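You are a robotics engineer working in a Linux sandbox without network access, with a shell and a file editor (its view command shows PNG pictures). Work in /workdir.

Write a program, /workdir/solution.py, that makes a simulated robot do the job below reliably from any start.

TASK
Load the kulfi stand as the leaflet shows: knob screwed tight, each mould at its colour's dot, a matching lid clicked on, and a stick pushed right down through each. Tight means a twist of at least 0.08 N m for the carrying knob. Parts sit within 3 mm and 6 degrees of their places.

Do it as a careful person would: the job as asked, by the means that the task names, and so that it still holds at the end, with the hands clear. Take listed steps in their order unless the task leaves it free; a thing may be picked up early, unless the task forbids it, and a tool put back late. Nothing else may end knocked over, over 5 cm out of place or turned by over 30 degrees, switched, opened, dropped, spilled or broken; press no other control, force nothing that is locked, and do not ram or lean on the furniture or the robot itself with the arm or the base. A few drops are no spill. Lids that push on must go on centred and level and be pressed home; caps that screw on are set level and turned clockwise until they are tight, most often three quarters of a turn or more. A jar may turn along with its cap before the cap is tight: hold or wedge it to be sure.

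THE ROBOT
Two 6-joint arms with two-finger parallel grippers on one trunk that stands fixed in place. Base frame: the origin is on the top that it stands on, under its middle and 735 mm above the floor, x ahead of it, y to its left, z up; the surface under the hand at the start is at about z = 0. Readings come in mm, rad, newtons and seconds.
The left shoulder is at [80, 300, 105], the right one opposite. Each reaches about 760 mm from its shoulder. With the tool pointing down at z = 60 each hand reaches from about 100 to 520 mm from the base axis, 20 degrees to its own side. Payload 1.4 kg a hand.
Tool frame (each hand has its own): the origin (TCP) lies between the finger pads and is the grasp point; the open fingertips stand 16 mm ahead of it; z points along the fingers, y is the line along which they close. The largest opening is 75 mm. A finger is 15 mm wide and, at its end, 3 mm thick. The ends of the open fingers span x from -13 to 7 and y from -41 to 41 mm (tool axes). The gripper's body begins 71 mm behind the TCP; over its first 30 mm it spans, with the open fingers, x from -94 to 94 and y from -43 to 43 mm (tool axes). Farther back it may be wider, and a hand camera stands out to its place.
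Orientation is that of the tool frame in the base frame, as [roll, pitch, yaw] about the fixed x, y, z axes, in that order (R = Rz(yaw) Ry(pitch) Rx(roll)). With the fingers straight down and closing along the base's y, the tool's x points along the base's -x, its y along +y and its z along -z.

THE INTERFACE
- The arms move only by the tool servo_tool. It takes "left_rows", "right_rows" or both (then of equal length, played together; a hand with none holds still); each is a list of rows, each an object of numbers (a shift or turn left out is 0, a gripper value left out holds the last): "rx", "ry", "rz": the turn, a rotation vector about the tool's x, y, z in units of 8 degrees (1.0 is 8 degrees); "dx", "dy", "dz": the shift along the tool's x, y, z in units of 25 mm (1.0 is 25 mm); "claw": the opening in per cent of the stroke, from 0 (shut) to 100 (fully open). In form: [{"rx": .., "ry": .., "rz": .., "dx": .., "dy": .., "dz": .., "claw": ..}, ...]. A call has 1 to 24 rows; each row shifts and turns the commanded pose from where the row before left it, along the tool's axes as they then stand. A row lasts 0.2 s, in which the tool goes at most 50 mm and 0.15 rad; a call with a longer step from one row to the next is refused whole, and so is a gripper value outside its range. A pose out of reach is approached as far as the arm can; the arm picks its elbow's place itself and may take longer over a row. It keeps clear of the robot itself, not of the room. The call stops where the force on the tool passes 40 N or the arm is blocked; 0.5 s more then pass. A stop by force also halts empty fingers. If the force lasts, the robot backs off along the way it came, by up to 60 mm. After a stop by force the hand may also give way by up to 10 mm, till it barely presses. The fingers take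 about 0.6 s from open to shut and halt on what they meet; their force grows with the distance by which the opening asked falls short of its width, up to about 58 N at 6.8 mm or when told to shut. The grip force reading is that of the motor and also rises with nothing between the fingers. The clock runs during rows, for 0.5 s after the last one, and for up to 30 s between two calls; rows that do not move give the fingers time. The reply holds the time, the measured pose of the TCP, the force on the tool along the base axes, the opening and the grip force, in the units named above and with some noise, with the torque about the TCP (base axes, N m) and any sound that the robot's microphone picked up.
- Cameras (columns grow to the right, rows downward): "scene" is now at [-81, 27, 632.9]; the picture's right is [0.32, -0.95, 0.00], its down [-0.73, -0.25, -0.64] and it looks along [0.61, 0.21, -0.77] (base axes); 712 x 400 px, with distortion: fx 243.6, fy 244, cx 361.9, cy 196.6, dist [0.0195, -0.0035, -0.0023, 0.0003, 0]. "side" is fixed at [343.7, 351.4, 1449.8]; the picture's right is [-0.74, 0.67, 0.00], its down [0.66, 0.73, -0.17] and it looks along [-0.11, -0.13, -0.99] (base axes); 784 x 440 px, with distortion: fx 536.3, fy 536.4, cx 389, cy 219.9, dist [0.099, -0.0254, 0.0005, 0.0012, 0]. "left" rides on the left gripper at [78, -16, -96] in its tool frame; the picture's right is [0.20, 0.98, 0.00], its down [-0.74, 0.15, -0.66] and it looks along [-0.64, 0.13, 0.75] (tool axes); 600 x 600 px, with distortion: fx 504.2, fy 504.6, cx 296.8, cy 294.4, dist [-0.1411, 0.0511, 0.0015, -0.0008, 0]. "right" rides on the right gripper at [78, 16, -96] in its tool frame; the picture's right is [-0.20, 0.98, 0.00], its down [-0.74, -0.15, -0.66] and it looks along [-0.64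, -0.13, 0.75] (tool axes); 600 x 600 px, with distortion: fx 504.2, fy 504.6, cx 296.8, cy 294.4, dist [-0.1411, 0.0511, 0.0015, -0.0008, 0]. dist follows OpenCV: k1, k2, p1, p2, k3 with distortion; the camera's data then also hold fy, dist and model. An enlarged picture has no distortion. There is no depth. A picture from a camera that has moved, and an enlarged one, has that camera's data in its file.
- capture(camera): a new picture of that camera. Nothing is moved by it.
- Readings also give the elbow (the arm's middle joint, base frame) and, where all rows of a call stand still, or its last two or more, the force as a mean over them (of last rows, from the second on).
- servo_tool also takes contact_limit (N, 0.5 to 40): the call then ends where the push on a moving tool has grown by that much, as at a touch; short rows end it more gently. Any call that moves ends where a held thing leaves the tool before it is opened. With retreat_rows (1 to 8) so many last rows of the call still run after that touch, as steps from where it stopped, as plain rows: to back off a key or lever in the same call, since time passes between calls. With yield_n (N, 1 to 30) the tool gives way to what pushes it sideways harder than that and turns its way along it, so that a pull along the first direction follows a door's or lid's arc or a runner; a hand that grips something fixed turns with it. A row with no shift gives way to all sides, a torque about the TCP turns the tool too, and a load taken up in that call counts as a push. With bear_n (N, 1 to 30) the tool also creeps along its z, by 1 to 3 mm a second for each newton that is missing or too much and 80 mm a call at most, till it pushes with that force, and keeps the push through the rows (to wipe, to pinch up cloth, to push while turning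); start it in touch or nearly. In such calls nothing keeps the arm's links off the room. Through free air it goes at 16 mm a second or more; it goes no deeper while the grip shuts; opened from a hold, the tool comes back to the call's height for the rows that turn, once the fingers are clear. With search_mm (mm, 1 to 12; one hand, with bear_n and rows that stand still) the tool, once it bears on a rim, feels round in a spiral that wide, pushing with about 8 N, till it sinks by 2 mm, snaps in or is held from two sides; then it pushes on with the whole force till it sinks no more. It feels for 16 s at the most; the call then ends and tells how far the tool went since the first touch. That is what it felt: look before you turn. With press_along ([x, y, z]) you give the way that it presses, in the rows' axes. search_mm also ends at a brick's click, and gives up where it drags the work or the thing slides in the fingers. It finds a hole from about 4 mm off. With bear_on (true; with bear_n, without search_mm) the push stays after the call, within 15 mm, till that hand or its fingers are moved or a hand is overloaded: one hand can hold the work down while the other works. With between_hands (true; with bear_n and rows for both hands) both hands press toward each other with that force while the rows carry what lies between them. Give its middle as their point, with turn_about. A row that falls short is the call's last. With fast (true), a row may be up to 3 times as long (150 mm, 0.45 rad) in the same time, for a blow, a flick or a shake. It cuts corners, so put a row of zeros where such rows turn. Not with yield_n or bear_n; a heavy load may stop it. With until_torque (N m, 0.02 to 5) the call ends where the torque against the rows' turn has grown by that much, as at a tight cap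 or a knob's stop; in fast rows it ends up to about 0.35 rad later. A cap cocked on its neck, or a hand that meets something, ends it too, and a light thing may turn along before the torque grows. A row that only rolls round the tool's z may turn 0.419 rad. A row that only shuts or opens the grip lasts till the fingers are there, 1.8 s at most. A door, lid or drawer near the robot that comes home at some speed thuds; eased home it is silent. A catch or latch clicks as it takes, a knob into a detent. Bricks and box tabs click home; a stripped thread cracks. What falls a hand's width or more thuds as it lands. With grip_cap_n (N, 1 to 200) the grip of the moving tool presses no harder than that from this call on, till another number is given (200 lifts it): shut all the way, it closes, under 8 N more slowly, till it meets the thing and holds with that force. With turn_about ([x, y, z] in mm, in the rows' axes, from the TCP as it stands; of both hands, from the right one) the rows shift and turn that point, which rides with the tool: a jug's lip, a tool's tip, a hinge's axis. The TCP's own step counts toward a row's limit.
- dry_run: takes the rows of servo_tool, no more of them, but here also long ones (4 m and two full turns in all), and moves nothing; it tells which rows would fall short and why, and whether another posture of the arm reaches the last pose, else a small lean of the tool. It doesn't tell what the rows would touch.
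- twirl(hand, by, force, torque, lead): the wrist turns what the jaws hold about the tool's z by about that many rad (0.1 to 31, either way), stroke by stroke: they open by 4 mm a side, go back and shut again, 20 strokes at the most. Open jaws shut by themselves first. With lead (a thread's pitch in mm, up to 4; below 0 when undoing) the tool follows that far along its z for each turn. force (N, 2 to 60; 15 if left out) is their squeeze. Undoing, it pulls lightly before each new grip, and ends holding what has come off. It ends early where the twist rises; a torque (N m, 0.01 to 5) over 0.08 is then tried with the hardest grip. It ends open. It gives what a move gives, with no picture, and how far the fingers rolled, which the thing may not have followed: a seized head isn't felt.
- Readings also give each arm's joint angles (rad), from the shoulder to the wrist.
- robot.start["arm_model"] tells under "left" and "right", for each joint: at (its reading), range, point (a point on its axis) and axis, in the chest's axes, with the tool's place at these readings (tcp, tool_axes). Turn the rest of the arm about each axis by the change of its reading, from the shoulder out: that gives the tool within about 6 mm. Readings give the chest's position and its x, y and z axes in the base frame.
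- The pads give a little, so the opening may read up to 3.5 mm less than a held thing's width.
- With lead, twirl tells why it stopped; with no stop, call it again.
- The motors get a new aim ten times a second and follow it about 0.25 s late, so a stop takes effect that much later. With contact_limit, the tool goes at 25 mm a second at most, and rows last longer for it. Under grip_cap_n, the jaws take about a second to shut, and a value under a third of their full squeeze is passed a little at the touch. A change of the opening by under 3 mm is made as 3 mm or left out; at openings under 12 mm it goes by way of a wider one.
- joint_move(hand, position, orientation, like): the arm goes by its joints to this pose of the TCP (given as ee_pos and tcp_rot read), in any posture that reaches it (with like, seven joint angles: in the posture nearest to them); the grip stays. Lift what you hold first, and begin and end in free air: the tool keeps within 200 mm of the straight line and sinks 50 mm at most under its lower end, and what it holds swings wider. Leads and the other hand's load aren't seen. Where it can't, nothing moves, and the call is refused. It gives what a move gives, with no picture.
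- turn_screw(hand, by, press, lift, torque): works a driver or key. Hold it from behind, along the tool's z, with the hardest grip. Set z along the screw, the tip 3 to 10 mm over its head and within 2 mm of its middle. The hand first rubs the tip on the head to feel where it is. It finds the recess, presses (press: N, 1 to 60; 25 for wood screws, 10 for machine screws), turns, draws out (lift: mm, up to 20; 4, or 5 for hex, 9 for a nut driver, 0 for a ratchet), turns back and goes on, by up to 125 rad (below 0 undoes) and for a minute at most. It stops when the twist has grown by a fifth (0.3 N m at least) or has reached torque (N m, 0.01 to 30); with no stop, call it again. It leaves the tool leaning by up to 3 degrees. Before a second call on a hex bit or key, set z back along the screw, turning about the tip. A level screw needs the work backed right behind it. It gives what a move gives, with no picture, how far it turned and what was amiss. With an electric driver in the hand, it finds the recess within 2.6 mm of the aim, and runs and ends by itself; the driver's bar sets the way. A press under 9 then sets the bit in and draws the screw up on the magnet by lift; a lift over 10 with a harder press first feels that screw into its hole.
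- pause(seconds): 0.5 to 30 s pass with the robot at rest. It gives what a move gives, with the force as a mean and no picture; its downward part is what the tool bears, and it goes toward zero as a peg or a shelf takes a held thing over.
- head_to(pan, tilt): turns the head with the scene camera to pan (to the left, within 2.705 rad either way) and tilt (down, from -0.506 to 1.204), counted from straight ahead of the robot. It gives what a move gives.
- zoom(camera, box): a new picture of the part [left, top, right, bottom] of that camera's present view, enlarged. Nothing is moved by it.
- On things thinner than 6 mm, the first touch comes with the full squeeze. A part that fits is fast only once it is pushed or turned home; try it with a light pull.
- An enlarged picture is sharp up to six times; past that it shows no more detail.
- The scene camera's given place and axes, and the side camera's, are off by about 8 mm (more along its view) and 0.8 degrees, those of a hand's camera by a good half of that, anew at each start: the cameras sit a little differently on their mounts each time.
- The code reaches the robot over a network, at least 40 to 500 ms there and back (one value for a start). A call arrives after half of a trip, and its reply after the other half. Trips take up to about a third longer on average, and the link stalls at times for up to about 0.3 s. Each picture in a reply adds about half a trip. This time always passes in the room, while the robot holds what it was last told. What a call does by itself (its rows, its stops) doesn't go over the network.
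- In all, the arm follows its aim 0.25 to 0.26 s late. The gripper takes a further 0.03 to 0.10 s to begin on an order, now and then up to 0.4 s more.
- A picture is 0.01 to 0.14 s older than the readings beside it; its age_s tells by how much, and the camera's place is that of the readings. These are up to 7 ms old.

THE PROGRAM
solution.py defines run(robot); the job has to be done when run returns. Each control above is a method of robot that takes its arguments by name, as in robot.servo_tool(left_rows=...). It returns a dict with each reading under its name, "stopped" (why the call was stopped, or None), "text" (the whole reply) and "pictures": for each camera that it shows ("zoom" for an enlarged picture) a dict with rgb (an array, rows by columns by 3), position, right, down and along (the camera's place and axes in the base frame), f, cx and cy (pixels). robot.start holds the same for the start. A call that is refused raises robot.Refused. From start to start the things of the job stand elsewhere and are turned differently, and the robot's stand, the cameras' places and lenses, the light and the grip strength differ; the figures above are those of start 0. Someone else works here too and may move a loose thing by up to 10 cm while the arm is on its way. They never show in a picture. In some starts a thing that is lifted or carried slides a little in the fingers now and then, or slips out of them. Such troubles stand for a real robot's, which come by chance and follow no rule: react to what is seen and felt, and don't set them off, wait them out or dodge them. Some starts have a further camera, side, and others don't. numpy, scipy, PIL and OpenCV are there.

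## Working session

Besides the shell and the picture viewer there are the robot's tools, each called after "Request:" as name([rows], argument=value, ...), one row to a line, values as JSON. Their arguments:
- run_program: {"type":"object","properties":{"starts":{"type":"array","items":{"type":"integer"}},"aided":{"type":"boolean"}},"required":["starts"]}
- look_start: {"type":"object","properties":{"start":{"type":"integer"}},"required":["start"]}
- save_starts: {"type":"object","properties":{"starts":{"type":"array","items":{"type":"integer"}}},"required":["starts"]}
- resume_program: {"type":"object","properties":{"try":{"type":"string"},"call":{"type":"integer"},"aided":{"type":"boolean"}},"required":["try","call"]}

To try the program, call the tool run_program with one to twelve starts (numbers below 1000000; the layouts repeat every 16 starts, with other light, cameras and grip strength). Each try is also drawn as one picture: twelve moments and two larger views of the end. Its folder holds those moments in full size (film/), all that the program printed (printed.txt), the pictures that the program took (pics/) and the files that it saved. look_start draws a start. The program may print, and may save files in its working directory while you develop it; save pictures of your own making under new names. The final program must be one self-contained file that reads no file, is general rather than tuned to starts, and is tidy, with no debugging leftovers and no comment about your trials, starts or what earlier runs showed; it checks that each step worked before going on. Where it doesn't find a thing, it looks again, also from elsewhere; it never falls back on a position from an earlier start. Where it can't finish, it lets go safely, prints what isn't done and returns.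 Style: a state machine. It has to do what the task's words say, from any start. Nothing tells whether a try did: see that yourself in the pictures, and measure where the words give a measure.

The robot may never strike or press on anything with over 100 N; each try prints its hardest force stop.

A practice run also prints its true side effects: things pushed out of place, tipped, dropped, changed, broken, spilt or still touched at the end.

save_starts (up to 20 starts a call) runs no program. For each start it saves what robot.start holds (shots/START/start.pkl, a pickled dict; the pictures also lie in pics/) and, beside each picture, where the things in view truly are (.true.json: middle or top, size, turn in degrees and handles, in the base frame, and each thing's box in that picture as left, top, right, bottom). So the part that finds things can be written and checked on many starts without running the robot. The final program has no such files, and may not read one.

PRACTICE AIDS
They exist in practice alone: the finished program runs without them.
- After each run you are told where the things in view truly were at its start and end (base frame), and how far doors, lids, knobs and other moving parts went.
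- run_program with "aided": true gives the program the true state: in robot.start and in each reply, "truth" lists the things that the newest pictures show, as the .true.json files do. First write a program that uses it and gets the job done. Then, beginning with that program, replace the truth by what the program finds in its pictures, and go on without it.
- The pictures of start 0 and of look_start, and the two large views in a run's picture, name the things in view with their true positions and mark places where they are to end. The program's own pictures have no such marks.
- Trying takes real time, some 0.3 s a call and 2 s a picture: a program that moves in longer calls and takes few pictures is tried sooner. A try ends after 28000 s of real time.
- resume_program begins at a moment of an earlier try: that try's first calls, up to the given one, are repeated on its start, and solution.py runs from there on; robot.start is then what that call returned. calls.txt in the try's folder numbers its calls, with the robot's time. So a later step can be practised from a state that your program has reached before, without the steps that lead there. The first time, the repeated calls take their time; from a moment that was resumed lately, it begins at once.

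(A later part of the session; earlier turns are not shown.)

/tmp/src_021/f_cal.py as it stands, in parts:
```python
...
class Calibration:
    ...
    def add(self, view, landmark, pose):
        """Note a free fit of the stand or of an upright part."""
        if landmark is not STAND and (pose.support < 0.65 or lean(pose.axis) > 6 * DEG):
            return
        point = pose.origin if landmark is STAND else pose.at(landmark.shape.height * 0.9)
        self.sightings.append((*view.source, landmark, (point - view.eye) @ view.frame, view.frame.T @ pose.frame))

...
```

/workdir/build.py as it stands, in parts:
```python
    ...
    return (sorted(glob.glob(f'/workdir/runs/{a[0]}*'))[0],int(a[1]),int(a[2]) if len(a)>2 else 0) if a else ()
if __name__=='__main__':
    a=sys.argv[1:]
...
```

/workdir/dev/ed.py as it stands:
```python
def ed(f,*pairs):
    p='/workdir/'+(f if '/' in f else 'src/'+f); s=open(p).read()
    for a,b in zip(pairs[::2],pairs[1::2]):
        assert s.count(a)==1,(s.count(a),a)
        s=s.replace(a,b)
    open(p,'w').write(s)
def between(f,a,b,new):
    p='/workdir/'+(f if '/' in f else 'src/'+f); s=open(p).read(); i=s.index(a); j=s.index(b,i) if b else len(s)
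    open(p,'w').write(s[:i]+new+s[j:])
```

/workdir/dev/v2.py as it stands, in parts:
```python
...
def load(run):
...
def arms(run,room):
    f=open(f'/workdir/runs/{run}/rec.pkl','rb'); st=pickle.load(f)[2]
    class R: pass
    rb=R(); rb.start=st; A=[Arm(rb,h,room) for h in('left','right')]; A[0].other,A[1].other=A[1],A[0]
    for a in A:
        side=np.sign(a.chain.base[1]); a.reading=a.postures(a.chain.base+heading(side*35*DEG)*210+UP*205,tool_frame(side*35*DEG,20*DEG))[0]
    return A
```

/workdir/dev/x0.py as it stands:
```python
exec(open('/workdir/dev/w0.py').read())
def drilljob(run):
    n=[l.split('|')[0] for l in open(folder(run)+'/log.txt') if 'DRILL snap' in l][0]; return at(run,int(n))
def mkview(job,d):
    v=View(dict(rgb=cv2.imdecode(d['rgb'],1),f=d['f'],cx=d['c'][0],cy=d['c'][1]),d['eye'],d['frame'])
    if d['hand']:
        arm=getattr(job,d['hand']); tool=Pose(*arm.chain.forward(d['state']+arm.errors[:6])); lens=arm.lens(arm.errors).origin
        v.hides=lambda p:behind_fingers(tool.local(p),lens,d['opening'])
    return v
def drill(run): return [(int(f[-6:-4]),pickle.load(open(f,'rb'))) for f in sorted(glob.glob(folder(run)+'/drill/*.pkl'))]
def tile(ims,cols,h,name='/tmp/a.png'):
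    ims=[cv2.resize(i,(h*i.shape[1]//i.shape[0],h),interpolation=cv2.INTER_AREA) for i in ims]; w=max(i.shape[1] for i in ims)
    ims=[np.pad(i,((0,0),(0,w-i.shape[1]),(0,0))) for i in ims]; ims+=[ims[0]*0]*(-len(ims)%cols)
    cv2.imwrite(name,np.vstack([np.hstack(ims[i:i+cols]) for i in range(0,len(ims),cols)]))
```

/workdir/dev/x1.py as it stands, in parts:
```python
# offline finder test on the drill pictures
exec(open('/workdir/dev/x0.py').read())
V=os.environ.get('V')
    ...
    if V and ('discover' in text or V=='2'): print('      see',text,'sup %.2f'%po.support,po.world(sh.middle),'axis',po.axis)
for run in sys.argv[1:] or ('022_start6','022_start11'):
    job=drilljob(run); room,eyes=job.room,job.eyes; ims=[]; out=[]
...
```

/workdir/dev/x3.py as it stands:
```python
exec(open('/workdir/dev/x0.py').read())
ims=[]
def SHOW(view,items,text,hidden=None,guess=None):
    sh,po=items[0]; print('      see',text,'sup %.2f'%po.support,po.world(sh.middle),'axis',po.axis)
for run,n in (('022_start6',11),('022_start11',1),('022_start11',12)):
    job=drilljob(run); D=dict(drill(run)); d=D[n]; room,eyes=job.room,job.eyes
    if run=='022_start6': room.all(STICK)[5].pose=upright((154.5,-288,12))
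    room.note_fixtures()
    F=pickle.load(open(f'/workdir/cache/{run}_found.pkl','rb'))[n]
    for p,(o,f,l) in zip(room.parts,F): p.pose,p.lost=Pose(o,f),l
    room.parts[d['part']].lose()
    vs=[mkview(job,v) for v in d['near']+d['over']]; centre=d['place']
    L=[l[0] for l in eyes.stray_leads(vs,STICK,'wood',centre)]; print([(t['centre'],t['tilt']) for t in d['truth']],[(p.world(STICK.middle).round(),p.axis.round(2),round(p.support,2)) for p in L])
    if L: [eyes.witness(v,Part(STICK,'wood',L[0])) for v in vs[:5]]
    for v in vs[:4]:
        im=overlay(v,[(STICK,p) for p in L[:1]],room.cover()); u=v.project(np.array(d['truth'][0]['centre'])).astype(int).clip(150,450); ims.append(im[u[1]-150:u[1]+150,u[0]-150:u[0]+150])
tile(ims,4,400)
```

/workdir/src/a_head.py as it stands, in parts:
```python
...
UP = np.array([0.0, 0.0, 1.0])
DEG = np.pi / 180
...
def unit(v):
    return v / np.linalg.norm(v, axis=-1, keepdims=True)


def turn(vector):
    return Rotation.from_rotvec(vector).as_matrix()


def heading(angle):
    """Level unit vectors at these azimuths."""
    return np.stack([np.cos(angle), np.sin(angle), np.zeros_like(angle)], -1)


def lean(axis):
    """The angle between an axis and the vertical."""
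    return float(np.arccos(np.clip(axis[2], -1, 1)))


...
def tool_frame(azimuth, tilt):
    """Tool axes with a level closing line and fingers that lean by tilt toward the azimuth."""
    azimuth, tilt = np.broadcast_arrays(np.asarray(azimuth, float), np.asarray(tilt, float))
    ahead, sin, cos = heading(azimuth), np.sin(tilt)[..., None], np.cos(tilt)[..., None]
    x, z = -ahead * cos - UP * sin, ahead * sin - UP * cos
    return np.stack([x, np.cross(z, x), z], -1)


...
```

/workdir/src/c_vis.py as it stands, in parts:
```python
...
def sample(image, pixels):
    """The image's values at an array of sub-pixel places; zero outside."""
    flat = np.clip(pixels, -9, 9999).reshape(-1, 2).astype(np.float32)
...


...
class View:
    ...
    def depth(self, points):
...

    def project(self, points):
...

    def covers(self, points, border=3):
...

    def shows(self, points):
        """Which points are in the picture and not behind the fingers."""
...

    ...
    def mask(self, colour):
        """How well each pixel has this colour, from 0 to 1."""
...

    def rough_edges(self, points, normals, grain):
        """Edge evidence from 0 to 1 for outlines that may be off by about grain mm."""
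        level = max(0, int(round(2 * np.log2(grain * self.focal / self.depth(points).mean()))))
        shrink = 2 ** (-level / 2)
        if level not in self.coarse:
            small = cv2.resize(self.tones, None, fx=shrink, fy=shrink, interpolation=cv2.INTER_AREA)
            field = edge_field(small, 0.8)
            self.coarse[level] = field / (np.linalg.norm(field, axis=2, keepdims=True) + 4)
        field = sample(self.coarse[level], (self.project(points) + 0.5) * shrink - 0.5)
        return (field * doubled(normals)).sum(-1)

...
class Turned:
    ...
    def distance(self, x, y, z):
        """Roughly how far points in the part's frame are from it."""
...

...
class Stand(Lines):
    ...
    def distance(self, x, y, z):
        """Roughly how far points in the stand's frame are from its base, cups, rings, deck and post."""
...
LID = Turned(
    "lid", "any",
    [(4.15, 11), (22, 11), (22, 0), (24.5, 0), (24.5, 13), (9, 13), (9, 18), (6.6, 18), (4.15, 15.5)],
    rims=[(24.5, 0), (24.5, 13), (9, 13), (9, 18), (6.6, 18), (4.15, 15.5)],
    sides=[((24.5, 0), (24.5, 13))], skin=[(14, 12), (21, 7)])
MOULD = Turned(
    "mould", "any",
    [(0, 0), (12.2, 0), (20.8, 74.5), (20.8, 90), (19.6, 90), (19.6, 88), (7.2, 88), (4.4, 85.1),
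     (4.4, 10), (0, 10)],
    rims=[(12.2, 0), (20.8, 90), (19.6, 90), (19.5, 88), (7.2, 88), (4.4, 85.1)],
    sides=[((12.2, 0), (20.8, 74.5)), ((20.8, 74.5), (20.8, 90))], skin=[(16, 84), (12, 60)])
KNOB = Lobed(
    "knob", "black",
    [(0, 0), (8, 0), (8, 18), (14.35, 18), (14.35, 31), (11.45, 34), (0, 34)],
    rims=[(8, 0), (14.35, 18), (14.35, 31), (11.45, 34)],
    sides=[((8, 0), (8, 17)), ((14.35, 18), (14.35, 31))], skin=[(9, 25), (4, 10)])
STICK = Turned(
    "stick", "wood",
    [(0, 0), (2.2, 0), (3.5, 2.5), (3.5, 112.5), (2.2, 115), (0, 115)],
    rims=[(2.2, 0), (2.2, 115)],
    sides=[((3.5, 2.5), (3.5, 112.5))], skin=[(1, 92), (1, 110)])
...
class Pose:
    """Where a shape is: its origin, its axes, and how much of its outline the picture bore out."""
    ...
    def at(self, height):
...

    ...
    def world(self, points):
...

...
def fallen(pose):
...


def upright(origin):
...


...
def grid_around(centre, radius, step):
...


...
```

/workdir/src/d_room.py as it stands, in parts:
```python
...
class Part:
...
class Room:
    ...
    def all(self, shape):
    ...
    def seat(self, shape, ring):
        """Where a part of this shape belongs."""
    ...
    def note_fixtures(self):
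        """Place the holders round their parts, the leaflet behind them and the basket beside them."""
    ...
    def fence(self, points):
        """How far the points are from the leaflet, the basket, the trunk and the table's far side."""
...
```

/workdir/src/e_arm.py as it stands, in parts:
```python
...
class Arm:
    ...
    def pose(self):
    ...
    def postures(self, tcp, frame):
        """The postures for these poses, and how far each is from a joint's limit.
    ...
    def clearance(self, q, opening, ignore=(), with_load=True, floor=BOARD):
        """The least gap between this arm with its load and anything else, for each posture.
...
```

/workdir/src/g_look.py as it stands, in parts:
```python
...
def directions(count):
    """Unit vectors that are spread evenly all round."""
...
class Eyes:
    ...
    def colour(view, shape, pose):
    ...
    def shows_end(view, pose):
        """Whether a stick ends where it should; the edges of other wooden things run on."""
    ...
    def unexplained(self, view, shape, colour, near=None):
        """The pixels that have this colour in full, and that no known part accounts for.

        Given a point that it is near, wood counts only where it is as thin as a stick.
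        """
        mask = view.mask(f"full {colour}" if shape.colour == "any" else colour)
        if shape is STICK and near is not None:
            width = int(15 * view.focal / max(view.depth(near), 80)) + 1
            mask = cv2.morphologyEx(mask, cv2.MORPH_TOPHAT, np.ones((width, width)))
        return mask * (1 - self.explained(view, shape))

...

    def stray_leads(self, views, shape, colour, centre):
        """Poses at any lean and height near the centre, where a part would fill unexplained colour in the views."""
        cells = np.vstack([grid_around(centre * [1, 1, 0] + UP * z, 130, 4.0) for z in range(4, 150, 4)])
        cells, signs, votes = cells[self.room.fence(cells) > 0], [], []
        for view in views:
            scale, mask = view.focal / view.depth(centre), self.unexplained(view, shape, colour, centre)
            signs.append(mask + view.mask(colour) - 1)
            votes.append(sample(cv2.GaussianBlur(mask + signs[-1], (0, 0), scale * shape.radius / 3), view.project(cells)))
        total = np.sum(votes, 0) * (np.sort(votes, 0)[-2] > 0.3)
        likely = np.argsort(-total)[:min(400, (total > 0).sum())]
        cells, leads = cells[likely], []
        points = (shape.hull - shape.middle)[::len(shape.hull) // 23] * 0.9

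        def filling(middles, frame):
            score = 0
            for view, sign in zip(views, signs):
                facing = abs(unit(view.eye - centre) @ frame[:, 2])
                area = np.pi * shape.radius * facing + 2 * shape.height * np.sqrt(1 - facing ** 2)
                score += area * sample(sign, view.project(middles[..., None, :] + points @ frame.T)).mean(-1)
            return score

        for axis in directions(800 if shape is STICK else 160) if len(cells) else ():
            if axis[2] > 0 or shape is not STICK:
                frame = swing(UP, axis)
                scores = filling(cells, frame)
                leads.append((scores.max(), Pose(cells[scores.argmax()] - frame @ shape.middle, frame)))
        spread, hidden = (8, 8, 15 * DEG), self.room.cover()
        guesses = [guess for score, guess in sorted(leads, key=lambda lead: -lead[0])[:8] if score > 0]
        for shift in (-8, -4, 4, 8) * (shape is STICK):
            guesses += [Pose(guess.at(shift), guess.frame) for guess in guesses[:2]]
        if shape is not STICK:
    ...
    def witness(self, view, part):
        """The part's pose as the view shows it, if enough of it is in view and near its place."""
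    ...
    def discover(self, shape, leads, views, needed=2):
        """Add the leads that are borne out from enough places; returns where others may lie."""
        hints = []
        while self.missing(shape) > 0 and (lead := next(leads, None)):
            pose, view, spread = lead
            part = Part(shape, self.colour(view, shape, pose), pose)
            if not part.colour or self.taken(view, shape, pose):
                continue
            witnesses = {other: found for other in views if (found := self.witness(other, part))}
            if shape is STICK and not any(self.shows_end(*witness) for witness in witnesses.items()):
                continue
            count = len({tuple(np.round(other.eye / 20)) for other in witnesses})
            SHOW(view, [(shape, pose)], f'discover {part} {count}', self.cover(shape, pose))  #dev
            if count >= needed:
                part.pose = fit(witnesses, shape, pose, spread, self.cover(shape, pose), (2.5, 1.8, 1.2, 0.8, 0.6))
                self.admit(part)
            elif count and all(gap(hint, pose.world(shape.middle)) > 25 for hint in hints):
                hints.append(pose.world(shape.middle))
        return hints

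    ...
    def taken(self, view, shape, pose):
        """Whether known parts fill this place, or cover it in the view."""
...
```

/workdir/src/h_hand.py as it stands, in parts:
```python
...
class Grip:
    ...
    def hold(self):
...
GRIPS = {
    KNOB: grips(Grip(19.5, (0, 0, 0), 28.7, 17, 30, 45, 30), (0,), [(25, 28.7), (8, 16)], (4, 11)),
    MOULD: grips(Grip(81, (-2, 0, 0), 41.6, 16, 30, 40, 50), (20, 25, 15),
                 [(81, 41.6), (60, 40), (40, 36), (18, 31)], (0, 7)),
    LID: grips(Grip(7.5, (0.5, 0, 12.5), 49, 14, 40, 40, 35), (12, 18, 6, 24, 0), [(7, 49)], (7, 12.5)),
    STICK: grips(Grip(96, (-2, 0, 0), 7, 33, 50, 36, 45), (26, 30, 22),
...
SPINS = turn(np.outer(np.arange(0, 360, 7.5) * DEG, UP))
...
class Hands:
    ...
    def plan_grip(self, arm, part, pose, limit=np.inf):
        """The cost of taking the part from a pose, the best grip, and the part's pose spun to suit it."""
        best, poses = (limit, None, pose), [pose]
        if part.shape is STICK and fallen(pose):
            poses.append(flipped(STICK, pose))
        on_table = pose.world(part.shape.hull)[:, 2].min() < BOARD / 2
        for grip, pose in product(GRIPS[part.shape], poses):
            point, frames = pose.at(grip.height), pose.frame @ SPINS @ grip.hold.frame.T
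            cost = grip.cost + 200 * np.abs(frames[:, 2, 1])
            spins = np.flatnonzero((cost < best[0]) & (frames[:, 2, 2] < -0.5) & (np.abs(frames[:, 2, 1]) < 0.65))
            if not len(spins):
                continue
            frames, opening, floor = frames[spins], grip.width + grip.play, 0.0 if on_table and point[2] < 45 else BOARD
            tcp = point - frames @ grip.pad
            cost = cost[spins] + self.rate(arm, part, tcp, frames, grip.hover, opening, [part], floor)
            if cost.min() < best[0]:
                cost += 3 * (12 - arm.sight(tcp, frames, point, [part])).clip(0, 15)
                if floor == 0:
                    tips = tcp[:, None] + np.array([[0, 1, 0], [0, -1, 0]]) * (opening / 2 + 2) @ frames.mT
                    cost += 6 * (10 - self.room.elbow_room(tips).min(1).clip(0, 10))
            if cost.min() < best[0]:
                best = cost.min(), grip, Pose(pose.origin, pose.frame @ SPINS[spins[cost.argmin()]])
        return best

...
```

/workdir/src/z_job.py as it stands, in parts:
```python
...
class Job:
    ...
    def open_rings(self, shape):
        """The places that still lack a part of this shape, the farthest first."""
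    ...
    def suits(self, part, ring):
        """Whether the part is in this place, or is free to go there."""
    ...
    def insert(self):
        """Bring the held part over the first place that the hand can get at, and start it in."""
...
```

View /tmp/a.png

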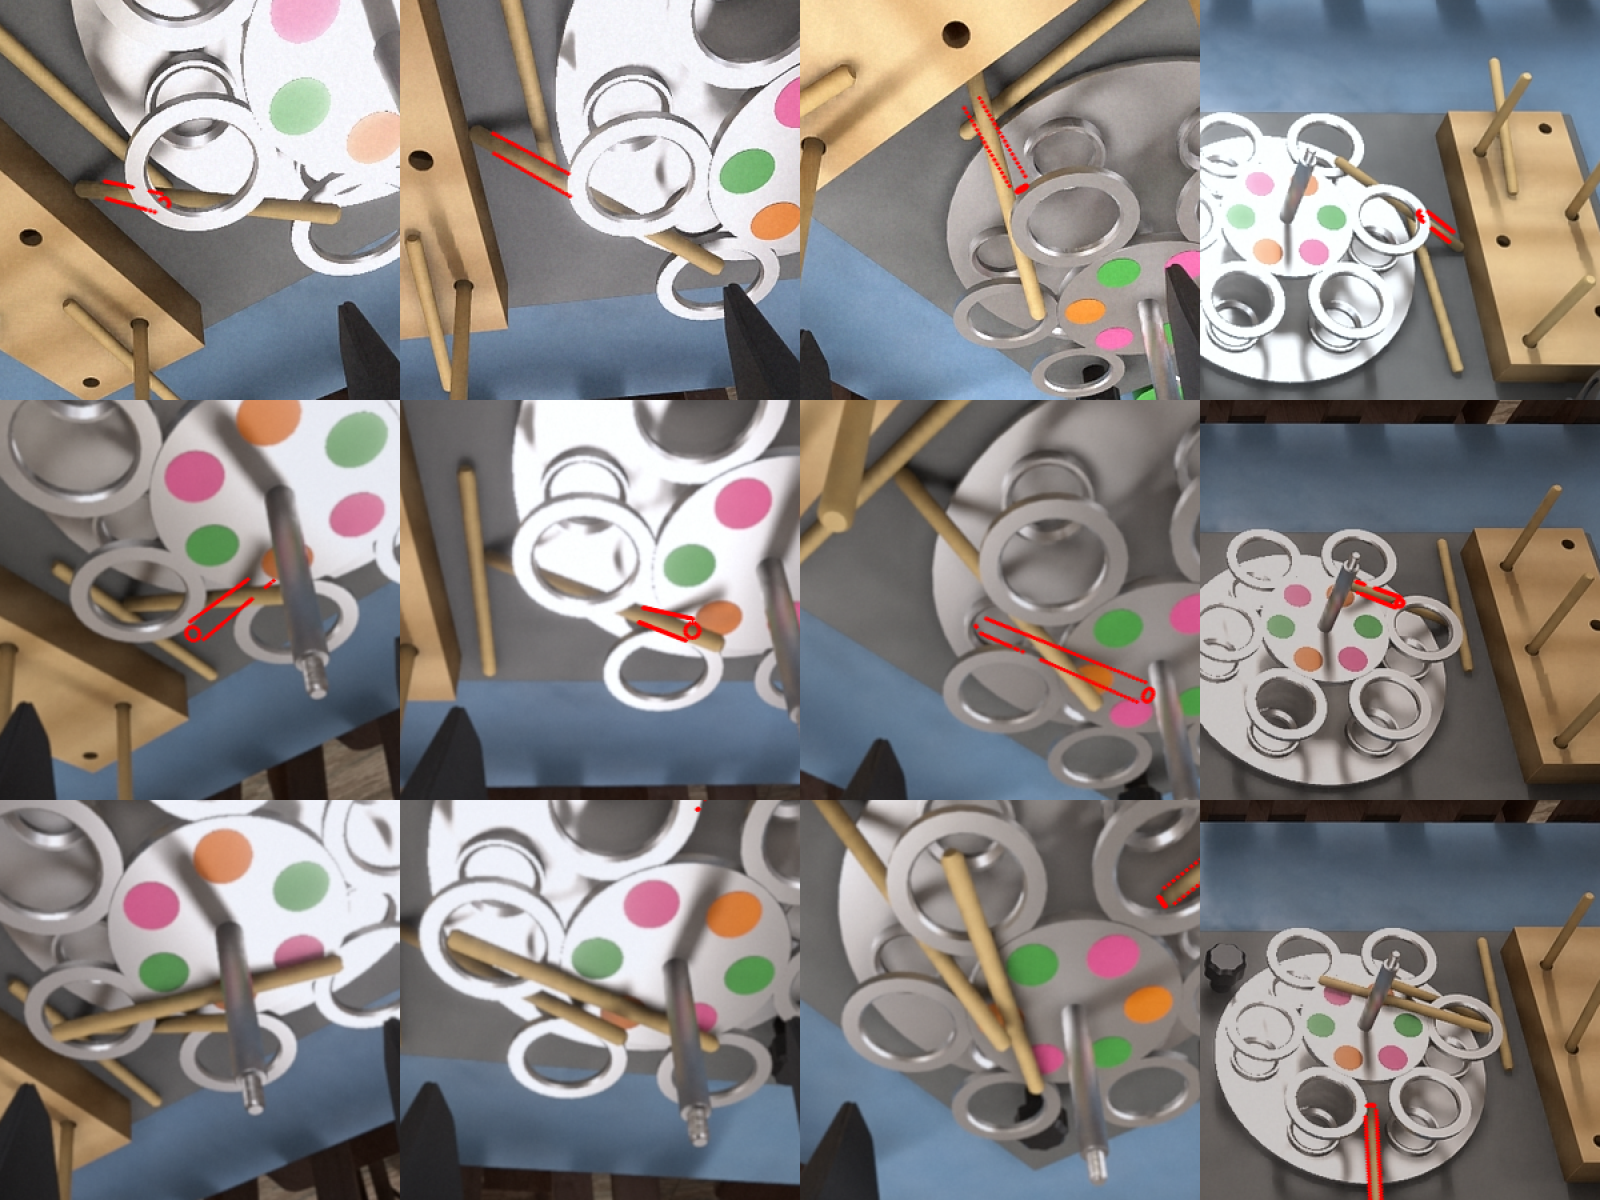

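```bash
cd /workdir && cat > /tmp/e1.py <<'EOF'
import sys; sys.path.insert(0,'/workdir/dev')
from ed import *
between('g_look.py', '    def stray_leads(self', '        for axis in directions(', '''    def stray_leads(self, views, shape, colour, centre):
        """Poses at any lean and height near the centre, where a part would fill unexplained colour in the views."""
        cells = np.vstack([grid_around(centre * [1, 1, 0] + UP * z, 130, 4.0) for z in range(4, 170, 4)])
        solid, maps, votes = self.room.distance(cells, beyond=2.0) < 1, [], []
        views = [view for view in views if view.covers(cells[::50]).mean() > 0.2]
        for view in views:
            sign = self.unexplained(view, shape, colour, centre) + view.mask(colour) - 1
            maps.append((sign, view.depth_map(cells, solid, 4.0)))
            blur = view.focal / view.depth(centre) * shape.radius / 3
            votes.append(view.read(cv2.GaussianBlur(sign + sign.clip(0), (0, 0), blur), maps[-1][1], cells))
        total = np.sum(votes, 0) * (np.sum(np.array(votes) > 0.3, 0) > 1) * (self.room.fence(cells) > 0)
        cells, leads = cells[np.argsort(-total)[:min(400, (total > 0).sum())]], []
        points = (shape.hull - shape.middle)[::len(shape.hull) // 23] * 0.9

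        def filling(middles, frame):
            score, spots = 0, middles[..., None, :] + points @ frame.T
            for view, (sign, depths) in zip(views, maps):
                facing = abs(unit(view.eye - centre) @ frame[:, 2])
                area = np.pi * shape.radius * facing + 2 * shape.height * np.sqrt(1 - facing ** 2)
                score += area * view.read(sign, depths, spots).mean(-1)
            return score * (spots[..., 2].min(-1) > -4)

''')
ed('c_vis.py','''    def rough_edges(self''','''    def depth_map(self, cells, solid, step):
        """For each pixel the depth of the nearest solid one among cells step mm apart; zero at the fingers."""
        covered = self.covers(cells)
        cells, depths = cells[covered], np.full(self.rgb.shape[:2], 1e4, np.float32)
        column, row = self.project(cells).astype(int).T
        np.minimum.at(depths, (row, column), np.where(solid[covered], self.depth(cells), 1e4) * self.shows(cells))
        size = 1 + int(step * self.focal / self.depth(cells).mean())
        return cv2.erode(depths, np.ones((size, size)))

    def read(self, image, depths, points):
        """The image's values at the points; zero where a point lies behind what the depth map holds."""
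        pixels = self.project(points)
        return sample(image, pixels) * (self.depth(points) < sample(depths, pixels) + 8)

    def rough_edges(self''')
ed('g_look.py','''cv2.MORPH_TOPHAT, np.ones((width, width)))
''','''cv2.MORPH_TOPHAT, np.ones((width, width))) * (1 - view.mask("full orange"))
''')
EOF
python3 /tmp/e1.py; (timeout 560 python3 dev/x1.py 022_start11 > /tmp/x11.txt 2>&1 &) ; timeout 560 python3 dev/x1.py 022_start6 2>&1 | sed 's/array//g; s/022_start//' | cut -c1-200 | grep -v "lid\|knob"; sleep 45;  sed 's/array//g; s/022_start//' /tmp/x11.txt | cut -c1-240| grep -v "knob"
```

```text
6 0 stick cpu 9 [('stick', ([ 317., -308.,   44.]), 89, 0.69)] truth [([319.0, -305.0, 45.0], 90)]
6 1 stick cpu 1 [('stick', ([ 295., -287.,   69.]), 0, 0.47)] truth [([298.0, -285.0, 70.0], 0)]
6 2 stick cpu 1 [('stick', ([ 250., -335.,   70.]), 1, 0.48)] truth [([251.0, -334.0, 70.0], 3)]
6 10 stick cpu 5 [('stick', ([ 203., -245.,   16.]), 91, 0.52)] truth [([206.0, -243.0, 15.0], 90)]
6 11 stick cpu 5 [('stick', ([ 250., -224.,   45.]), 62, 0.39)] truth [([254.0, -222.0, 43.0], 60)]
6 13 green mould cpu 4 [('green mould', ([320., 425.,  58.]), 19, 0.67)] truth [([320.0, 424.0, 58.0], 17)]
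6 14 pink mould cpu 3 [('pink mould', ([344., 345.,  56.]), 27, 0.61)] truth [([344.0, 345.0, 57.0], 25)]
6 15 pink mould cpu 1 [('pink mould', ([312., 505.,  56.]), 2, 0.63)] truth [([311.0, 504.0, 57.0], 0)]
6 16 green mould cpu 3 [('green mould', ([343., 148.,  16.]), 85, 0.73)] truth [([345.0, 148.0, 16.0], 83)]
6 17 orange mould cpu 3 [('orange mould', ([259., 436.,  54.]), 85, 0.68)] truth [([259.0, 434.0, 54.0], 83)]
11 0 stick cpu 4 [('stick', ([ 333., -305.,   15.]), 90, 0.4)] truth [([334.0, -303.0, 15.0], 90)]
11 1 stick cpu 14 NONE truth [([312.0, -252.0, 47.0], 55), ([334.0, -304.0, 15.0], 90)]
11 2 stick cpu 17 [('stick', ([ 339., -330.,   71.]), 2, 0.81)] truth [([345.0, -332.0, 69.0], 6)]
11 4 orange lid cpu 14 [('orange lid', ([168., 197.,  24.]), 1, 0.66)] truth []
11 5 green lid cpu 7 [('green lid', ([350., 200.,  21.]), 1, 0.81)] truth []
11 8 orange lid cpu 9 [('orange lid', ([381., 196.,  20.]), 142, 0.72)] truth [([388.0, 196.0, 25.0], 37)]
11 9 pink lid cpu 5 [('pink lid', ([303., 123.,   9.]), 1, 0.79)] truth []
```

```bash
cd /workdir && sleep 20; sed 's/array//g; s/022_start//' /tmp/x11.txt | cut -c1-240| tail -8; sed -i "s/(('022_start6',11),('022_start11',1),('022_start11',12))/(('022_start11',1),)/" dev/x3.py; python3 dev/x3.py; V=1 ONLY=1 python3 dev/x1.py 022_start11 | cut -c1-150
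```

```text
11 1 stick cpu 14 NONE truth [([312.0, -252.0, 47.0], 55), ([334.0, -304.0, 15.0], 90)]
11 2 stick cpu 17 [('stick', ([ 339., -330.,   71.]), 2, 0.81)] truth [([345.0, -332.0, 69.0], 6)]
11 3 knob cpu 8 [('knob', ([ 350., -107.,   29.]), 0, 0.69)] truth [([352.0, -106.0, 29.0], 0)]
11 4 orange lid cpu 14 [('orange lid', ([168., 197.,  24.]), 1, 0.66)] truth []
11 5 green lid cpu 7 [('green lid', ([350., 200.,  21.]), 1, 0.81)] truth []
11 8 orange lid cpu 9 [('orange lid', ([381., 196.,  20.]), 142, 0.72)] truth [([388.0, 196.0, 25.0], 37)]
11 9 pink lid cpu 5 [('pink lid', ([303., 123.,   9.]), 1, 0.79)] truth []
11 10 stick cpu 18 [('stick', ([ 278., -336.,   70.]), 4, 0.59)] truth [([280.0, -333.0, 70.0], 4)]
[([312.0, -252.0, 47.0], 55), ([334.0, -304.0, 15.0], 90)] [(array([ 310., -254.,   47.]), array([-0.13,  0.81,  0.58]), 0.63), (array([ 310., -254.,   47.]), array([-0.13,  0.81,  0.58]), 0.63), (array([ 310., -254.,   47.]), array([-0.13,  0.81,  0.58]), 0.63), (array([ 310., -254.,   47.]), array([-0.13,  0.81,  0.58]), 0.63)]
      see stick True sup 0.68 [ 309.62 -254.07   46.87] axis [-0.12  0.81  0.58]
      see stick True sup 0.68 [ 309.94 -254.33   46.83] axis [-0.13  0.81  0.58]
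      see stick True sup 0.71 [ 309.64 -254.06   46.81] axis [-0.13  0.81  0.58]
      see stick True sup 0.70 [ 309.27 -253.49   46.51] axis [-0.12  0.81  0.58]
      see stick True sup 0.71 [ 309.25 -253.51   46.5 ] axis [-0.12  0.81  0.58]
022_start11 1 stick cpu 14 NONE truth [([312.0, -252.0, 47.0], 55), ([334.0, -304.0, 15.0], 90)]
```

```bash
cd /workdir && cat >> dev/x3.py <<'EOF'
lead=next(eyes.stray_leads(vs,STICK,'wood',centre)); pose,view,_=lead
print(vs.index(view),eyes.colour(view,STICK,pose),eyes.taken(view,STICK,pose),room.distance(np.array([pose.at(115*s) for s in (0.35,.5,.75)]),room.holders),[ (w:=eyes.witness(v,Part(STICK,'wood',pose))) and eyes.shows_end(v,w) for v in vs])
EOF
python3 dev/x3.py | tail -1;  sed 's/array//g; s/022_start//' /tmp/x11.txt | cut -c1-240| tail -7
```

```text
2 wood False [14.52 10.2   5.01] [False, False, False, False, False, None, None]
11 5 green lid cpu 7 [('green lid', ([350., 200.,  21.]), 1, 0.81)] truth []
11 8 orange lid cpu 9 [('orange lid', ([381., 196.,  20.]), 142, 0.72)] truth [([388.0, 196.0, 25.0], 37)]
11 9 pink lid cpu 5 [('pink lid', ([303., 123.,   9.]), 1, 0.79)] truth []
11 10 stick cpu 18 [('stick', ([ 278., -336.,   70.]), 4, 0.59)] truth [([280.0, -333.0, 70.0], 4)]
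11 11 stick cpu 19 [('stick', ([ 310., -255.,   45.]), 53, 0.68)] truth [([281.0, -332.0, 69.0], 6), ([183.0, -192.0, 19.0], 106)]
11 12 stick cpu 13 [('stick', ([ 181., -193.,   18.]), 74, 0.85)] truth [([298.0, -217.0, 66.0], 90)]
11 13 pink mould cpu 9 [('pink mould', ([223., 125.,  25.]), 73, 0.72)] truth [([227.0, 125.0, 24.0], 73)]
```

```bash
cd /workdir && cat > /tmp/e1.py <<'EOF'
import sys; sys.path.insert(0,'/workdir/dev')
from ed import *
ed('g_look.py','''            if shape is STICK and not any(self.shows_end(*witness) for witness in witnesses.items()):
                continue
            count = len({tuple(np.round(other.eye / 20)) for other in witnesses})
''','''            count = len({tuple(np.round(other.eye / 20)) for other in witnesses})
            if shape is STICK and not (fallen(pose) and count > 2 or any(self.shows_end(*w) for w in witnesses.items())):
                continue
''')
EOF
python3 /tmp/e1.py; cat > dev/x4.py <<'EOF'
# grip feasibility for the drill's stray poses
exec(open('/workdir/dev/x0.py').read())
def parked(job):
    for a in job.arms:
        side=np.sign(a.chain.base[1]); a.load=None; a.reading=a.postures(a.chain.base+heading(side*35*DEG)*210+UP*205,tool_frame(side*35*DEG,20*DEG))[0]-a.errors[:6]
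def fill(job,upto,skip,nsticks=0):
    room=job.room
    for shape in (KNOB,MOULD,LID,STICK)[:upto]:
        for ring in job.open_rings(shape)[:nsticks if shape is STICK else 9]:
            p=next((p for p in room.all(shape) if p is not skip and job.suits(p,ring)),None)
            if p: p.pose,p.ring,p.done=room.seat(shape,ring),ring,True
def report(job,part,tag):
    out=[]
    for arm in job.arms[::-1]:
        t0=time.process_time(); cost,g,pose=job.hands.plan_grip(arm,part,part.pose)
        out.append((arm.hand[0],round(cost) if g else None,g and (g.height,g.pad[2],g.tilt,g.play),'%.0fs'%(time.process_time()-t0)))
    print(tag,part,part.pose.world(part.shape.middle).round(),round(lean(part.pose.axis)/DEG),out,flush=True)
if __name__=='__main__':
  for run in sys.argv[1:]:
    F=pickle.load(open(f'/workdir/cache/{run}_found.pkl','rb')); seen=set()
    for n,d in drill(run):
        for k,(o,f,l) in enumerate(F[n]):
            job=drilljob(run); room=job.room; part=room.parts[k]
            if l or (k,tuple(o.round())) in seen or np.linalg.norm(o-part.pose.origin)<8: continue
            seen.add((k,tuple(o.round())))
            if run=='022_start6': room.all(STICK)[5].pose=upright((154.5,-288,12))
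            room.note_fixtures(); part.pose=Pose(o,f); parked(job)
            fill(job,{KNOB:0,MOULD:1,LID:2,STICK:3}[part.shape],part); report(job,part,f'{run} {n}')
            if part.shape is STICK and fallen(part.pose): fill(job,4,part,5); report(job,part,'      last:')
EOF
(timeout 500 python3 dev/x4.py 022_start11 > /tmp/x11.txt 2>&1 &); timeout 500 python3 dev/x4.py 022_start6; sleep 20; cat /tmp/x11.txt
```

```text
Traceback (most recent call last):
  File "/workdir/dev/x4.py", line 28, in <module>
    fill(job,{KNOB:0,MOULD:1,LID:2,STICK:3}[part.shape],part); report(job,part,f'{run} {n}')
                                                               ~~~~~~^^^^^^^^^^^^^^^^^^^^^^^
  File "/workdir/dev/x4.py", line 15, in report
    t0=time.process_time(); cost,g,pose=job.hands.plan_grip(arm,part,part.pose)
                                        ~~~~~~~~~~~~~~~~~~~^^^^^^^^^^^^^^^^^^^^
  File "sol", line 1635, in plan_grip
  File "sol", line 1610, in rate
  File "sol", line 868, in postures
  File "sol", line 140, in inverse
  File "sol", line 49, in turn
  File "scipy/spatial/transform/_rotation.pyx", line 1280, in scipy.spatial.transform._rotation.Rotation.from_rotvec
ValueError: Expected `rot_vec` to have shape (3,) or (N, 3), got (4, 2, 3)
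022_start11 15 green mould cpu 11 [('green mould', array([384., 238.,  35.]), 74, 0.6)] truth [([388.0, 239.0, 36.0], 73)]
022_start11 16 green mould cpu 9 [('green mould', array([274.,  16.,  19.]), 82, 0.77)] truth [([278.0, 16.0, 16.0], 83)]Traceback (most recent call last):
  File "/workdir/dev/x4.py", line 28, in <module>
    fill(job,{KNOB:0,MOULD:1,LID:2,STICK:3}[part.shape],part); report(job,part,f'{run} {n}')
                                                               ~~~~~~^^^^^^^^^^^^^^^^^^^^^^^
  File "/workdir/dev/x4.py", line 15, in report
    t0=time.process_time(); cost,g,pose=job.hands.plan_grip(arm,part,part.pose)
                                        ~~~~~~~~~~~~~~~~~~~^^^^^^^^^^^^^^^^^^^^
  File "sol", line 1635, in plan_grip
  File "sol", line 1610, in rate
  File "sol", line 868, in postures
  File "sol", line 140, in inverse
  File "sol", line 49, in turn
  File "scipy/spatial/transform/_rotation.pyx", line 1280, in scipy.spatial.transform._rotation.Rotation.from_rotvec
ValueError: Expected `rot_vec` to have shape (3,) or (N, 3), got (4, 3, 3)
```

```bash
cd /workdir && pkill -f x1.py; cat > /tmp/e1.py <<'EOF'
import sys; sys.path.insert(0,'/workdir/dev')
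from ed import *
ed('a_head.py','    return Rotation.from_rotvec(vector).as_matrix()','    return Rotation.from_rotvec(np.reshape(vector, (-1, 3))).as_matrix().reshape(np.shape(vector) + (3,))')
ed('h_hand.py','@ frames.mT','@ frames.transpose(0, 2, 1)')
EOF
python3 /tmp/e1.py; (timeout 500 python3 dev/x4.py 022_start11 > /tmp/y11.txt 2>&1 &); timeout 500 python3 dev/x4.py 022_start6 2>&1 | sed 's/022_start//'; sleep 20; sed 's/022_start//' /tmp/y11.txt
```

```text
6 0 stick [ 317. -308.   44.] 89 [('r', 582, (90, 6, 90, 33), '1s'), ('l', None, None, '1s')]
      last: stick [ 317. -308.   44.] 89 [('r', 530, (106, 6, 105, 33), '0s'), ('l', 1008, (106, 13, 135, 33), '1s')]
6 0 stick [ 154. -288.   70.] 0 [('r', 359, (106, 13, 25, 33), '0s'), ('l', 294, (90, 6, 60, 33), '0s')]
6 3 knob [314. -30.  30.] 0 [('r', 45, (19.5, 0, 0, 17), '0s'), ('l', 52, (19.5, 0, 0, 17), '0s')]
6 4 green lid [301. 239.  21.] 1 [('r', None, None, '0s'), ('l', 87, (7.5, 12.5, 18, 14), '0s')]
6 5 orange lid [235.  50.  12.] 1 [('r', 38, (7.5, 12.5, 12, 14), '0s'), ('l', 39, (7.5, 12.5, 12, 14), '0s')]
6 6 pink lid [318. 118.   9.] 1 [('r', 310, (7, 12.5, 40, 14), '0s'), ('l', 89, (7.5, 12.5, 6, 14), '0s')]
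6 9 green lid [302. 240.  21.] 0 [('r', 306, (7, 12.5, 40, 14), '0s'), ('l', 47, (7.5, 12.5, 12, 14), '0s')]
6 9 orange lid [170. 213.  24.] 1 [('r', 54, (7.5, 12.5, 18, 14), '0s'), ('l', 39, (7.5, 12.5, 12, 14), '0s')]
6 10 stick [ 203. -245.   16.] 91 [('r', None, None, '2s'), ('l', None, None, '2s')]
      last: stick [ 203. -245.   16.] 91 [('r', None, None, '2s'), ('l', None, None, '1s')]
6 11 stick [ 250. -224.   45.] 62 [('r', 1180, (74, 15, -52, 8), '2s'), ('l', None, None, '1s')]
      last: stick [ 250. -224.   45.] 62 [('r', 833, (74, 15, 105, 8), '2s'), ('l', None, None, '1s')]
6 13 green mould [320. 425.  58.] 19 [('r', None, None, '0s'), ('l', 212, (81, 0, 45, 16), '0s')]
6 14 pink mould [344. 345.  56.] 27 [('r', 1154, (18, 7, 75, 8), '0s'), ('l', 326, (40, 0, 60, 16), '0s')]
6 16 green mould [343. 148.  16.] 85 [('r', 311, (81, 0, 52, 16), '0s'), ('l', 383, (81, 0, 60, 16), '0s')]
6 17 orange mould [259. 436.  54.] 85 [('r', None, None, '0s'), ('l', None, None, '1s')]
11 0 stick [ 333. -305.   15.] 90 [('r', None, None, '1s'), ('l', None, None, '1s')]
      last: stick [ 333. -305.   15.] 90 [('r', None, None, '1s'), ('l', None, None, '1s')]
11 2 stick [ 339. -330.   71.] 2 [('r', 9, (96, 0, 26, 33), '0s'), ('l', None, None, '0s')]
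11 3 knob [ 350. -107.   29.] 0 [('r', 49, (19.5, 0, 0, 17), '0s'), ('l', 122, (19.5, 0, 0, 17), '0s')]
11 8 green lid [282. 246.  21.] 0 [('r', 307, (7, 12.5, 40, 14), '0s'), ('l', 47, (7.5, 12.5, 12, 14), '0s')]
11 8 orange lid [381. 196.  20.] 142 [('r', 688, (7, 7, -105, 14), '0s'), ('l', 659, (7, 7, -105, 14), '0s')]
11 9 pink lid [303. 123.   9.] 1 [('r', 66, (7.5, 12.5, 12, 14), '0s'), ('l', 87, (7.5, 12.5, 12, 14), '0s')]
11 11 stick [ 310. -255.   45.] 53 [('r', None, None, '2s'), ('l', None, None, '1s')]
      last: stick [ 310. -255.   45.] 53 [('r', 894, (90, 15, 120, 8), '2s'), ('l', None, None, '1s')]
11 12 stick [ 181. -193.   18.] 74 [('r', 453, (74, 15, -60, 33), '1s'), ('l', 531, (58, 13, -60, 33), '1s')]
      last: stick [ 181. -193.   18.] 74 [('r', 453, (74, 15, -60, 33), '1s'), ('l', 531, (58, 13, -60, 33), '1s')]
11 13 pink mould [223. 125.  25.] 73 [('r', 424, (81, 0, 60, 16), '0s'), ('l', 339, (81, 0, -60, 16), '0s')]
11 15 green mould [384. 238.  35.] 74 [('r', 854, (40, 7, -52, 8), '0s'), ('l', 763, (40, 7, 105, 8), '1s')]
11 16 green mould [274.  16.  19.] 82 [('r', 549, (18, 0, 60, 16), '0s'), ('l', 308, (81, 0, -52, 16), '0s')]
```

```bash
cd /workdir && ls shots | tr '\n' ' '; python3 - <<'EOF'
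import json,glob
for s in range(16):
    T={}
    for f in glob.glob(f'/workdir/shots/{s}/**/*.true.json',recursive=True):
        d=json.load(open(f)); d=d if isinstance(d,list) else d.get('things',d)
        for t in d: T[(t['name'],tuple(t.get('centre') or t.get('middle') or t.get('top')))]=t
    st=sorted(k[1][:2] for k in T if 'stick' in k[0] and 'block' not in k[0]); kn=[k[1][:2] for k in T if 'knob' in k[0]]
    print(s,kn,st[:2],st[-1:])
EOF
grep -n "would meet" runs/022_*/log.txt | cut -c1-330 | head
```

```text
0 1 10 11 12 13 14 15 2 3 4 5 6 7 8 9 0 [(373.0, -20.0)] [(208.0, -285.0), (228.0, -335.0)] [(368.0, -335.0)]
1 [(373.0, -20.0)] [(208.0, -285.0), (228.0, -335.0)] [(368.0, -335.0)]
2 [(373.0, -70.0)] [(208.0, -335.0), (228.0, -385.0)] [(368.0, -385.0)]
3 [(373.0, -70.0)] [(208.0, -335.0), (228.0, -385.0)] [(368.0, -385.0)]
4 [(373.0, -70.0)] [(208.0, -335.0), (228.0, -385.0)] [(348.0, -335.0)]
5 [(373.0, -70.0)] [(208.0, -335.0), (228.0, -385.0)] [(348.0, -335.0)]
6 [(323.0, -20.0)] [(158.0, -285.0), (178.0, -335.0)] [(318.0, -335.0)]
7 [(373.0, -70.0)] [(208.0, -335.0), (228.0, -385.0)] [(348.0, -335.0)]
8 [(373.0, -20.0)] [(208.0, -285.0), (228.0, -335.0)] [(368.0, -335.0)]
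9 [(373.0, -70.0)] [(208.0, -335.0), (228.0, -385.0)] [(368.0, -385.0)]
10 [(373.0, -70.0)] [(208.0, -335.0), (228.0, -385.0)] [(368.0, -385.0)]
11 [(373.0, -70.0)] [(208.0, -335.0), (228.0, -385.0)] [(368.0, -385.0)]
12 [(373.0, -70.0)] [(208.0, -335.0), (228.0, -385.0)] [(348.0, -335.0)]
13 [(373.0, -70.0)] [(208.0, -335.0), (228.0, -385.0)] [(348.0, -335.0)]
14 [(373.0, -70.0)] [(208.0, -335.0), (228.0, -385.0)] [(348.0, -335.0)]
15 [(373.0, -70.0)] [(208.0, -335.0), (228.0, -385.0)] [(348.0, -335.0)]
```

```bash
cd /workdir && grep -n "TROUBLE\|plan_grip\|DROP" runs/022_start6/log.txt | sed -n 1,60p | grep -A3 -B3 "stick" | tail -22 | cut -c1-250; cat > /tmp/t.py <<'EOF'
import sys; sys.argv=['x']; __name__='x'
exec(open('/workdir/dev/x4.py').read())
job=drilljob('022_start6'); room=job.room; part=room.all(STICK)[5]; part.pose=upright((154.5,-288,12)); room.note_fixtures(); parked(job); fill(job,3,part); arm=job.right
print(arm.chain.base,arm.chain.low/DEG,arm.chain.high/DEG,arm.chain.links,arm.chain.shoulder,[p.pose.origin[:2].round() for p in room.all(STICK)],room.stand.origin)
for tilt in (0,10,22,30,40):
    g=replace(GRIPS[STICK][0],tilt=tilt); frames=part.pose.frame@SPINS[::2]@g.hold.frame.T; tcp=part.pose.at(96)-frames@g.pad
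    q,sl=arm.postures(tcp,frames); q2,sl2=arm.postures(tcp+36*UP,frames)
    print(tilt,[(round(np.arctan2(-f[1,0],-f[0,0])/DEG),round(a,2),round(b,2),round(c),round(d)) for f,a,b,c,d in zip(frames,sl,sl2,arm.clearance(q,40,[part]),arm.clearance(q2,40,[part])) if a>-9])
EOF
python3 /tmp/t.py | sed 's/np.float64//g'
```

```text
214:78|109 plan_grip stick cost 47.53 tilt 26.0
239:97|142 DROP 0 stick way [ 341.28 -246.79  237.11] [([319.0, -305.0, 45.0], 90)]
243:103|149 plan_grip stick cost 17.1 tilt 26.0
263:120|172 DROP 1 stick lift [ 293.36 -287.54  160.52] [([298.0, -285.0, 70.0], 0)]
267:126|179 plan_grip stick cost 9.51 tilt 26.0
289:144|203 DROP 2 stick lift [ 244.1  -336.41  160.99] [([251.0, -334.0, 70.0], 3)]
294:151|211 plan_grip knob cost 49.41 tilt 0.0
323:171|239 DROP 3 knob way [277.25 -76.09 152.37] [([316.0, -30.0, 29.0], 0)]
328:178|253 plan_grip green lid cost 68.06 tilt 18.0
--
425:257|382 TROUBLE Traceback (most recent call last):
433:257|382 plan_grip orange lid cost 82.47 tilt 12.0
452:274|409 DROP 9 orange lid lift [171.18 195.48  64.44] []
459:283|423 plan_grip stick cost 53.96 tilt 26.0
479:299|444 DROP 10 stick way [ 260.45 -175.86  236.58] [([206.0, -243.0, 15.0], 90)]
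484:306|453 plan_grip stick cost 10.63 tilt 26.0
504:322|474 DROP 11 stick way [ 256.03 -199.54  215.31] [([254.0, -222.0, 43.0], 60)]
509:329|483 plan_grip stick cost 4.51 tilt 26.0
512:331|487 TROUBLE b.park(arm.other); hands.take(arm, part)
523:333|491 plan_grip green mould cost 3.63 tilt 20.0
544:350|512 DROP 13 green mould lift [314.65 424.52 138.06] [([320.0, 424.0, 58.0], 17)]
[  76.62 -300.62   -0.9 ] [-148.  -88.  -88. -178.  -88. -118.] [173. 118.  85.  -2.  88. 118.] [ -0.06+264.06j 245.07 +59.97j  -0.05 -74.03j] (20.00024134855503+105j) [array([ 314., -339.]), array([ 294., -289.]), array([ 244., -339.]), array([ 175., -334.]), array([ 224., -289.]), array([ 154., -288.])] [ 229.56 -141.67   63.  ]
0 [(0, 0.17, 0.04, -19, 4), (15, 0.17, 0.04, -29, -4), (30, 0.17, 0.04, -27, -3), (45, 0.16, 0.03, -14, -2), (60, 0.15, 0.02, -14, -5), (75, 0.13, -0.02, -15, -6), (90, 0.1, -0.06, -14, -4), (105, 0.07, -inf, -15, -3), (120, 0.04, -inf, -19, -2), (135, -0.03, -inf, -21, 0), (-120, -0.04, -inf, -22, 1), (-105, 0.03, -inf, -19, -1), (-90, 0.07, -inf, -16, -3), (-75, 0.1, -inf, -13, -4), (-60, 0.12, -0.03, -15, -5), (-45, 0.14, 0.02, -14, -5), (-30, 0.16, 0.03, -11, -3), (-15, 0.17, 0.04, -5, 1)]
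10 [(0, 0.21, 0.1, -24, 1), (15, 0.21, 0.1, -37, -7), (30, 0.2, 0.09, -31, -3), (45, 0.19, 0.07, -11, 0), (60, 0.16, 0.04, -15, -4), (75, 0.13, -0.01, -17, -6), (90, 0.09, -inf, -16, -7), (105, 0.04, -inf, -16, -6), (120, -0.03, -inf, -19, -6), (-105, -0.05, -inf, -20, -6), (-90, 0.03, -inf, -17, -6), (-75, 0.08, -inf, -16, -7), (-60, 0.12, -0.02, -17, -7), (-45, 0.15, 0.04, -15, -5), (-30, 0.18, 0.07, -11, -1), (-15, 0.2, 0.08, -6, 4)]
22 [(0, 0.25, 0.15, -25, -6), (15, 0.25, 0.16, -47, -18), (30, 0.22, 0.13, -29, -9), (45, 0.18, 0.08, -11, 5), (60, 0.12, -0.0, -15, 1), (75, 0.06, -inf, -17, -3), (90, -0.03, -inf, -18, -5), (-60, 0.04, -inf, -17, -3), (-45, 0.1, -0.03, -15, 0), (-30, 0.17, 0.06, -12, 4), (-15, 0.22, 0.12, -7, 8)]
30 [(0, 0.25, 0.18, -19, -5), (15, 0.26, 0.19, -52, -26), (30, 0.19, 0.11, -15, -4), (45, 0.1, -0.02, -10, 11), (60, 0.02, -inf, -14, 6), (-45, -0.03, -inf, -16, 5), (-30, 0.08, -inf, -11, 10), (-15, 0.17, 0.08, -6, 13)]
40 [(15, 0.05, -0.05, -15, -10)]
```

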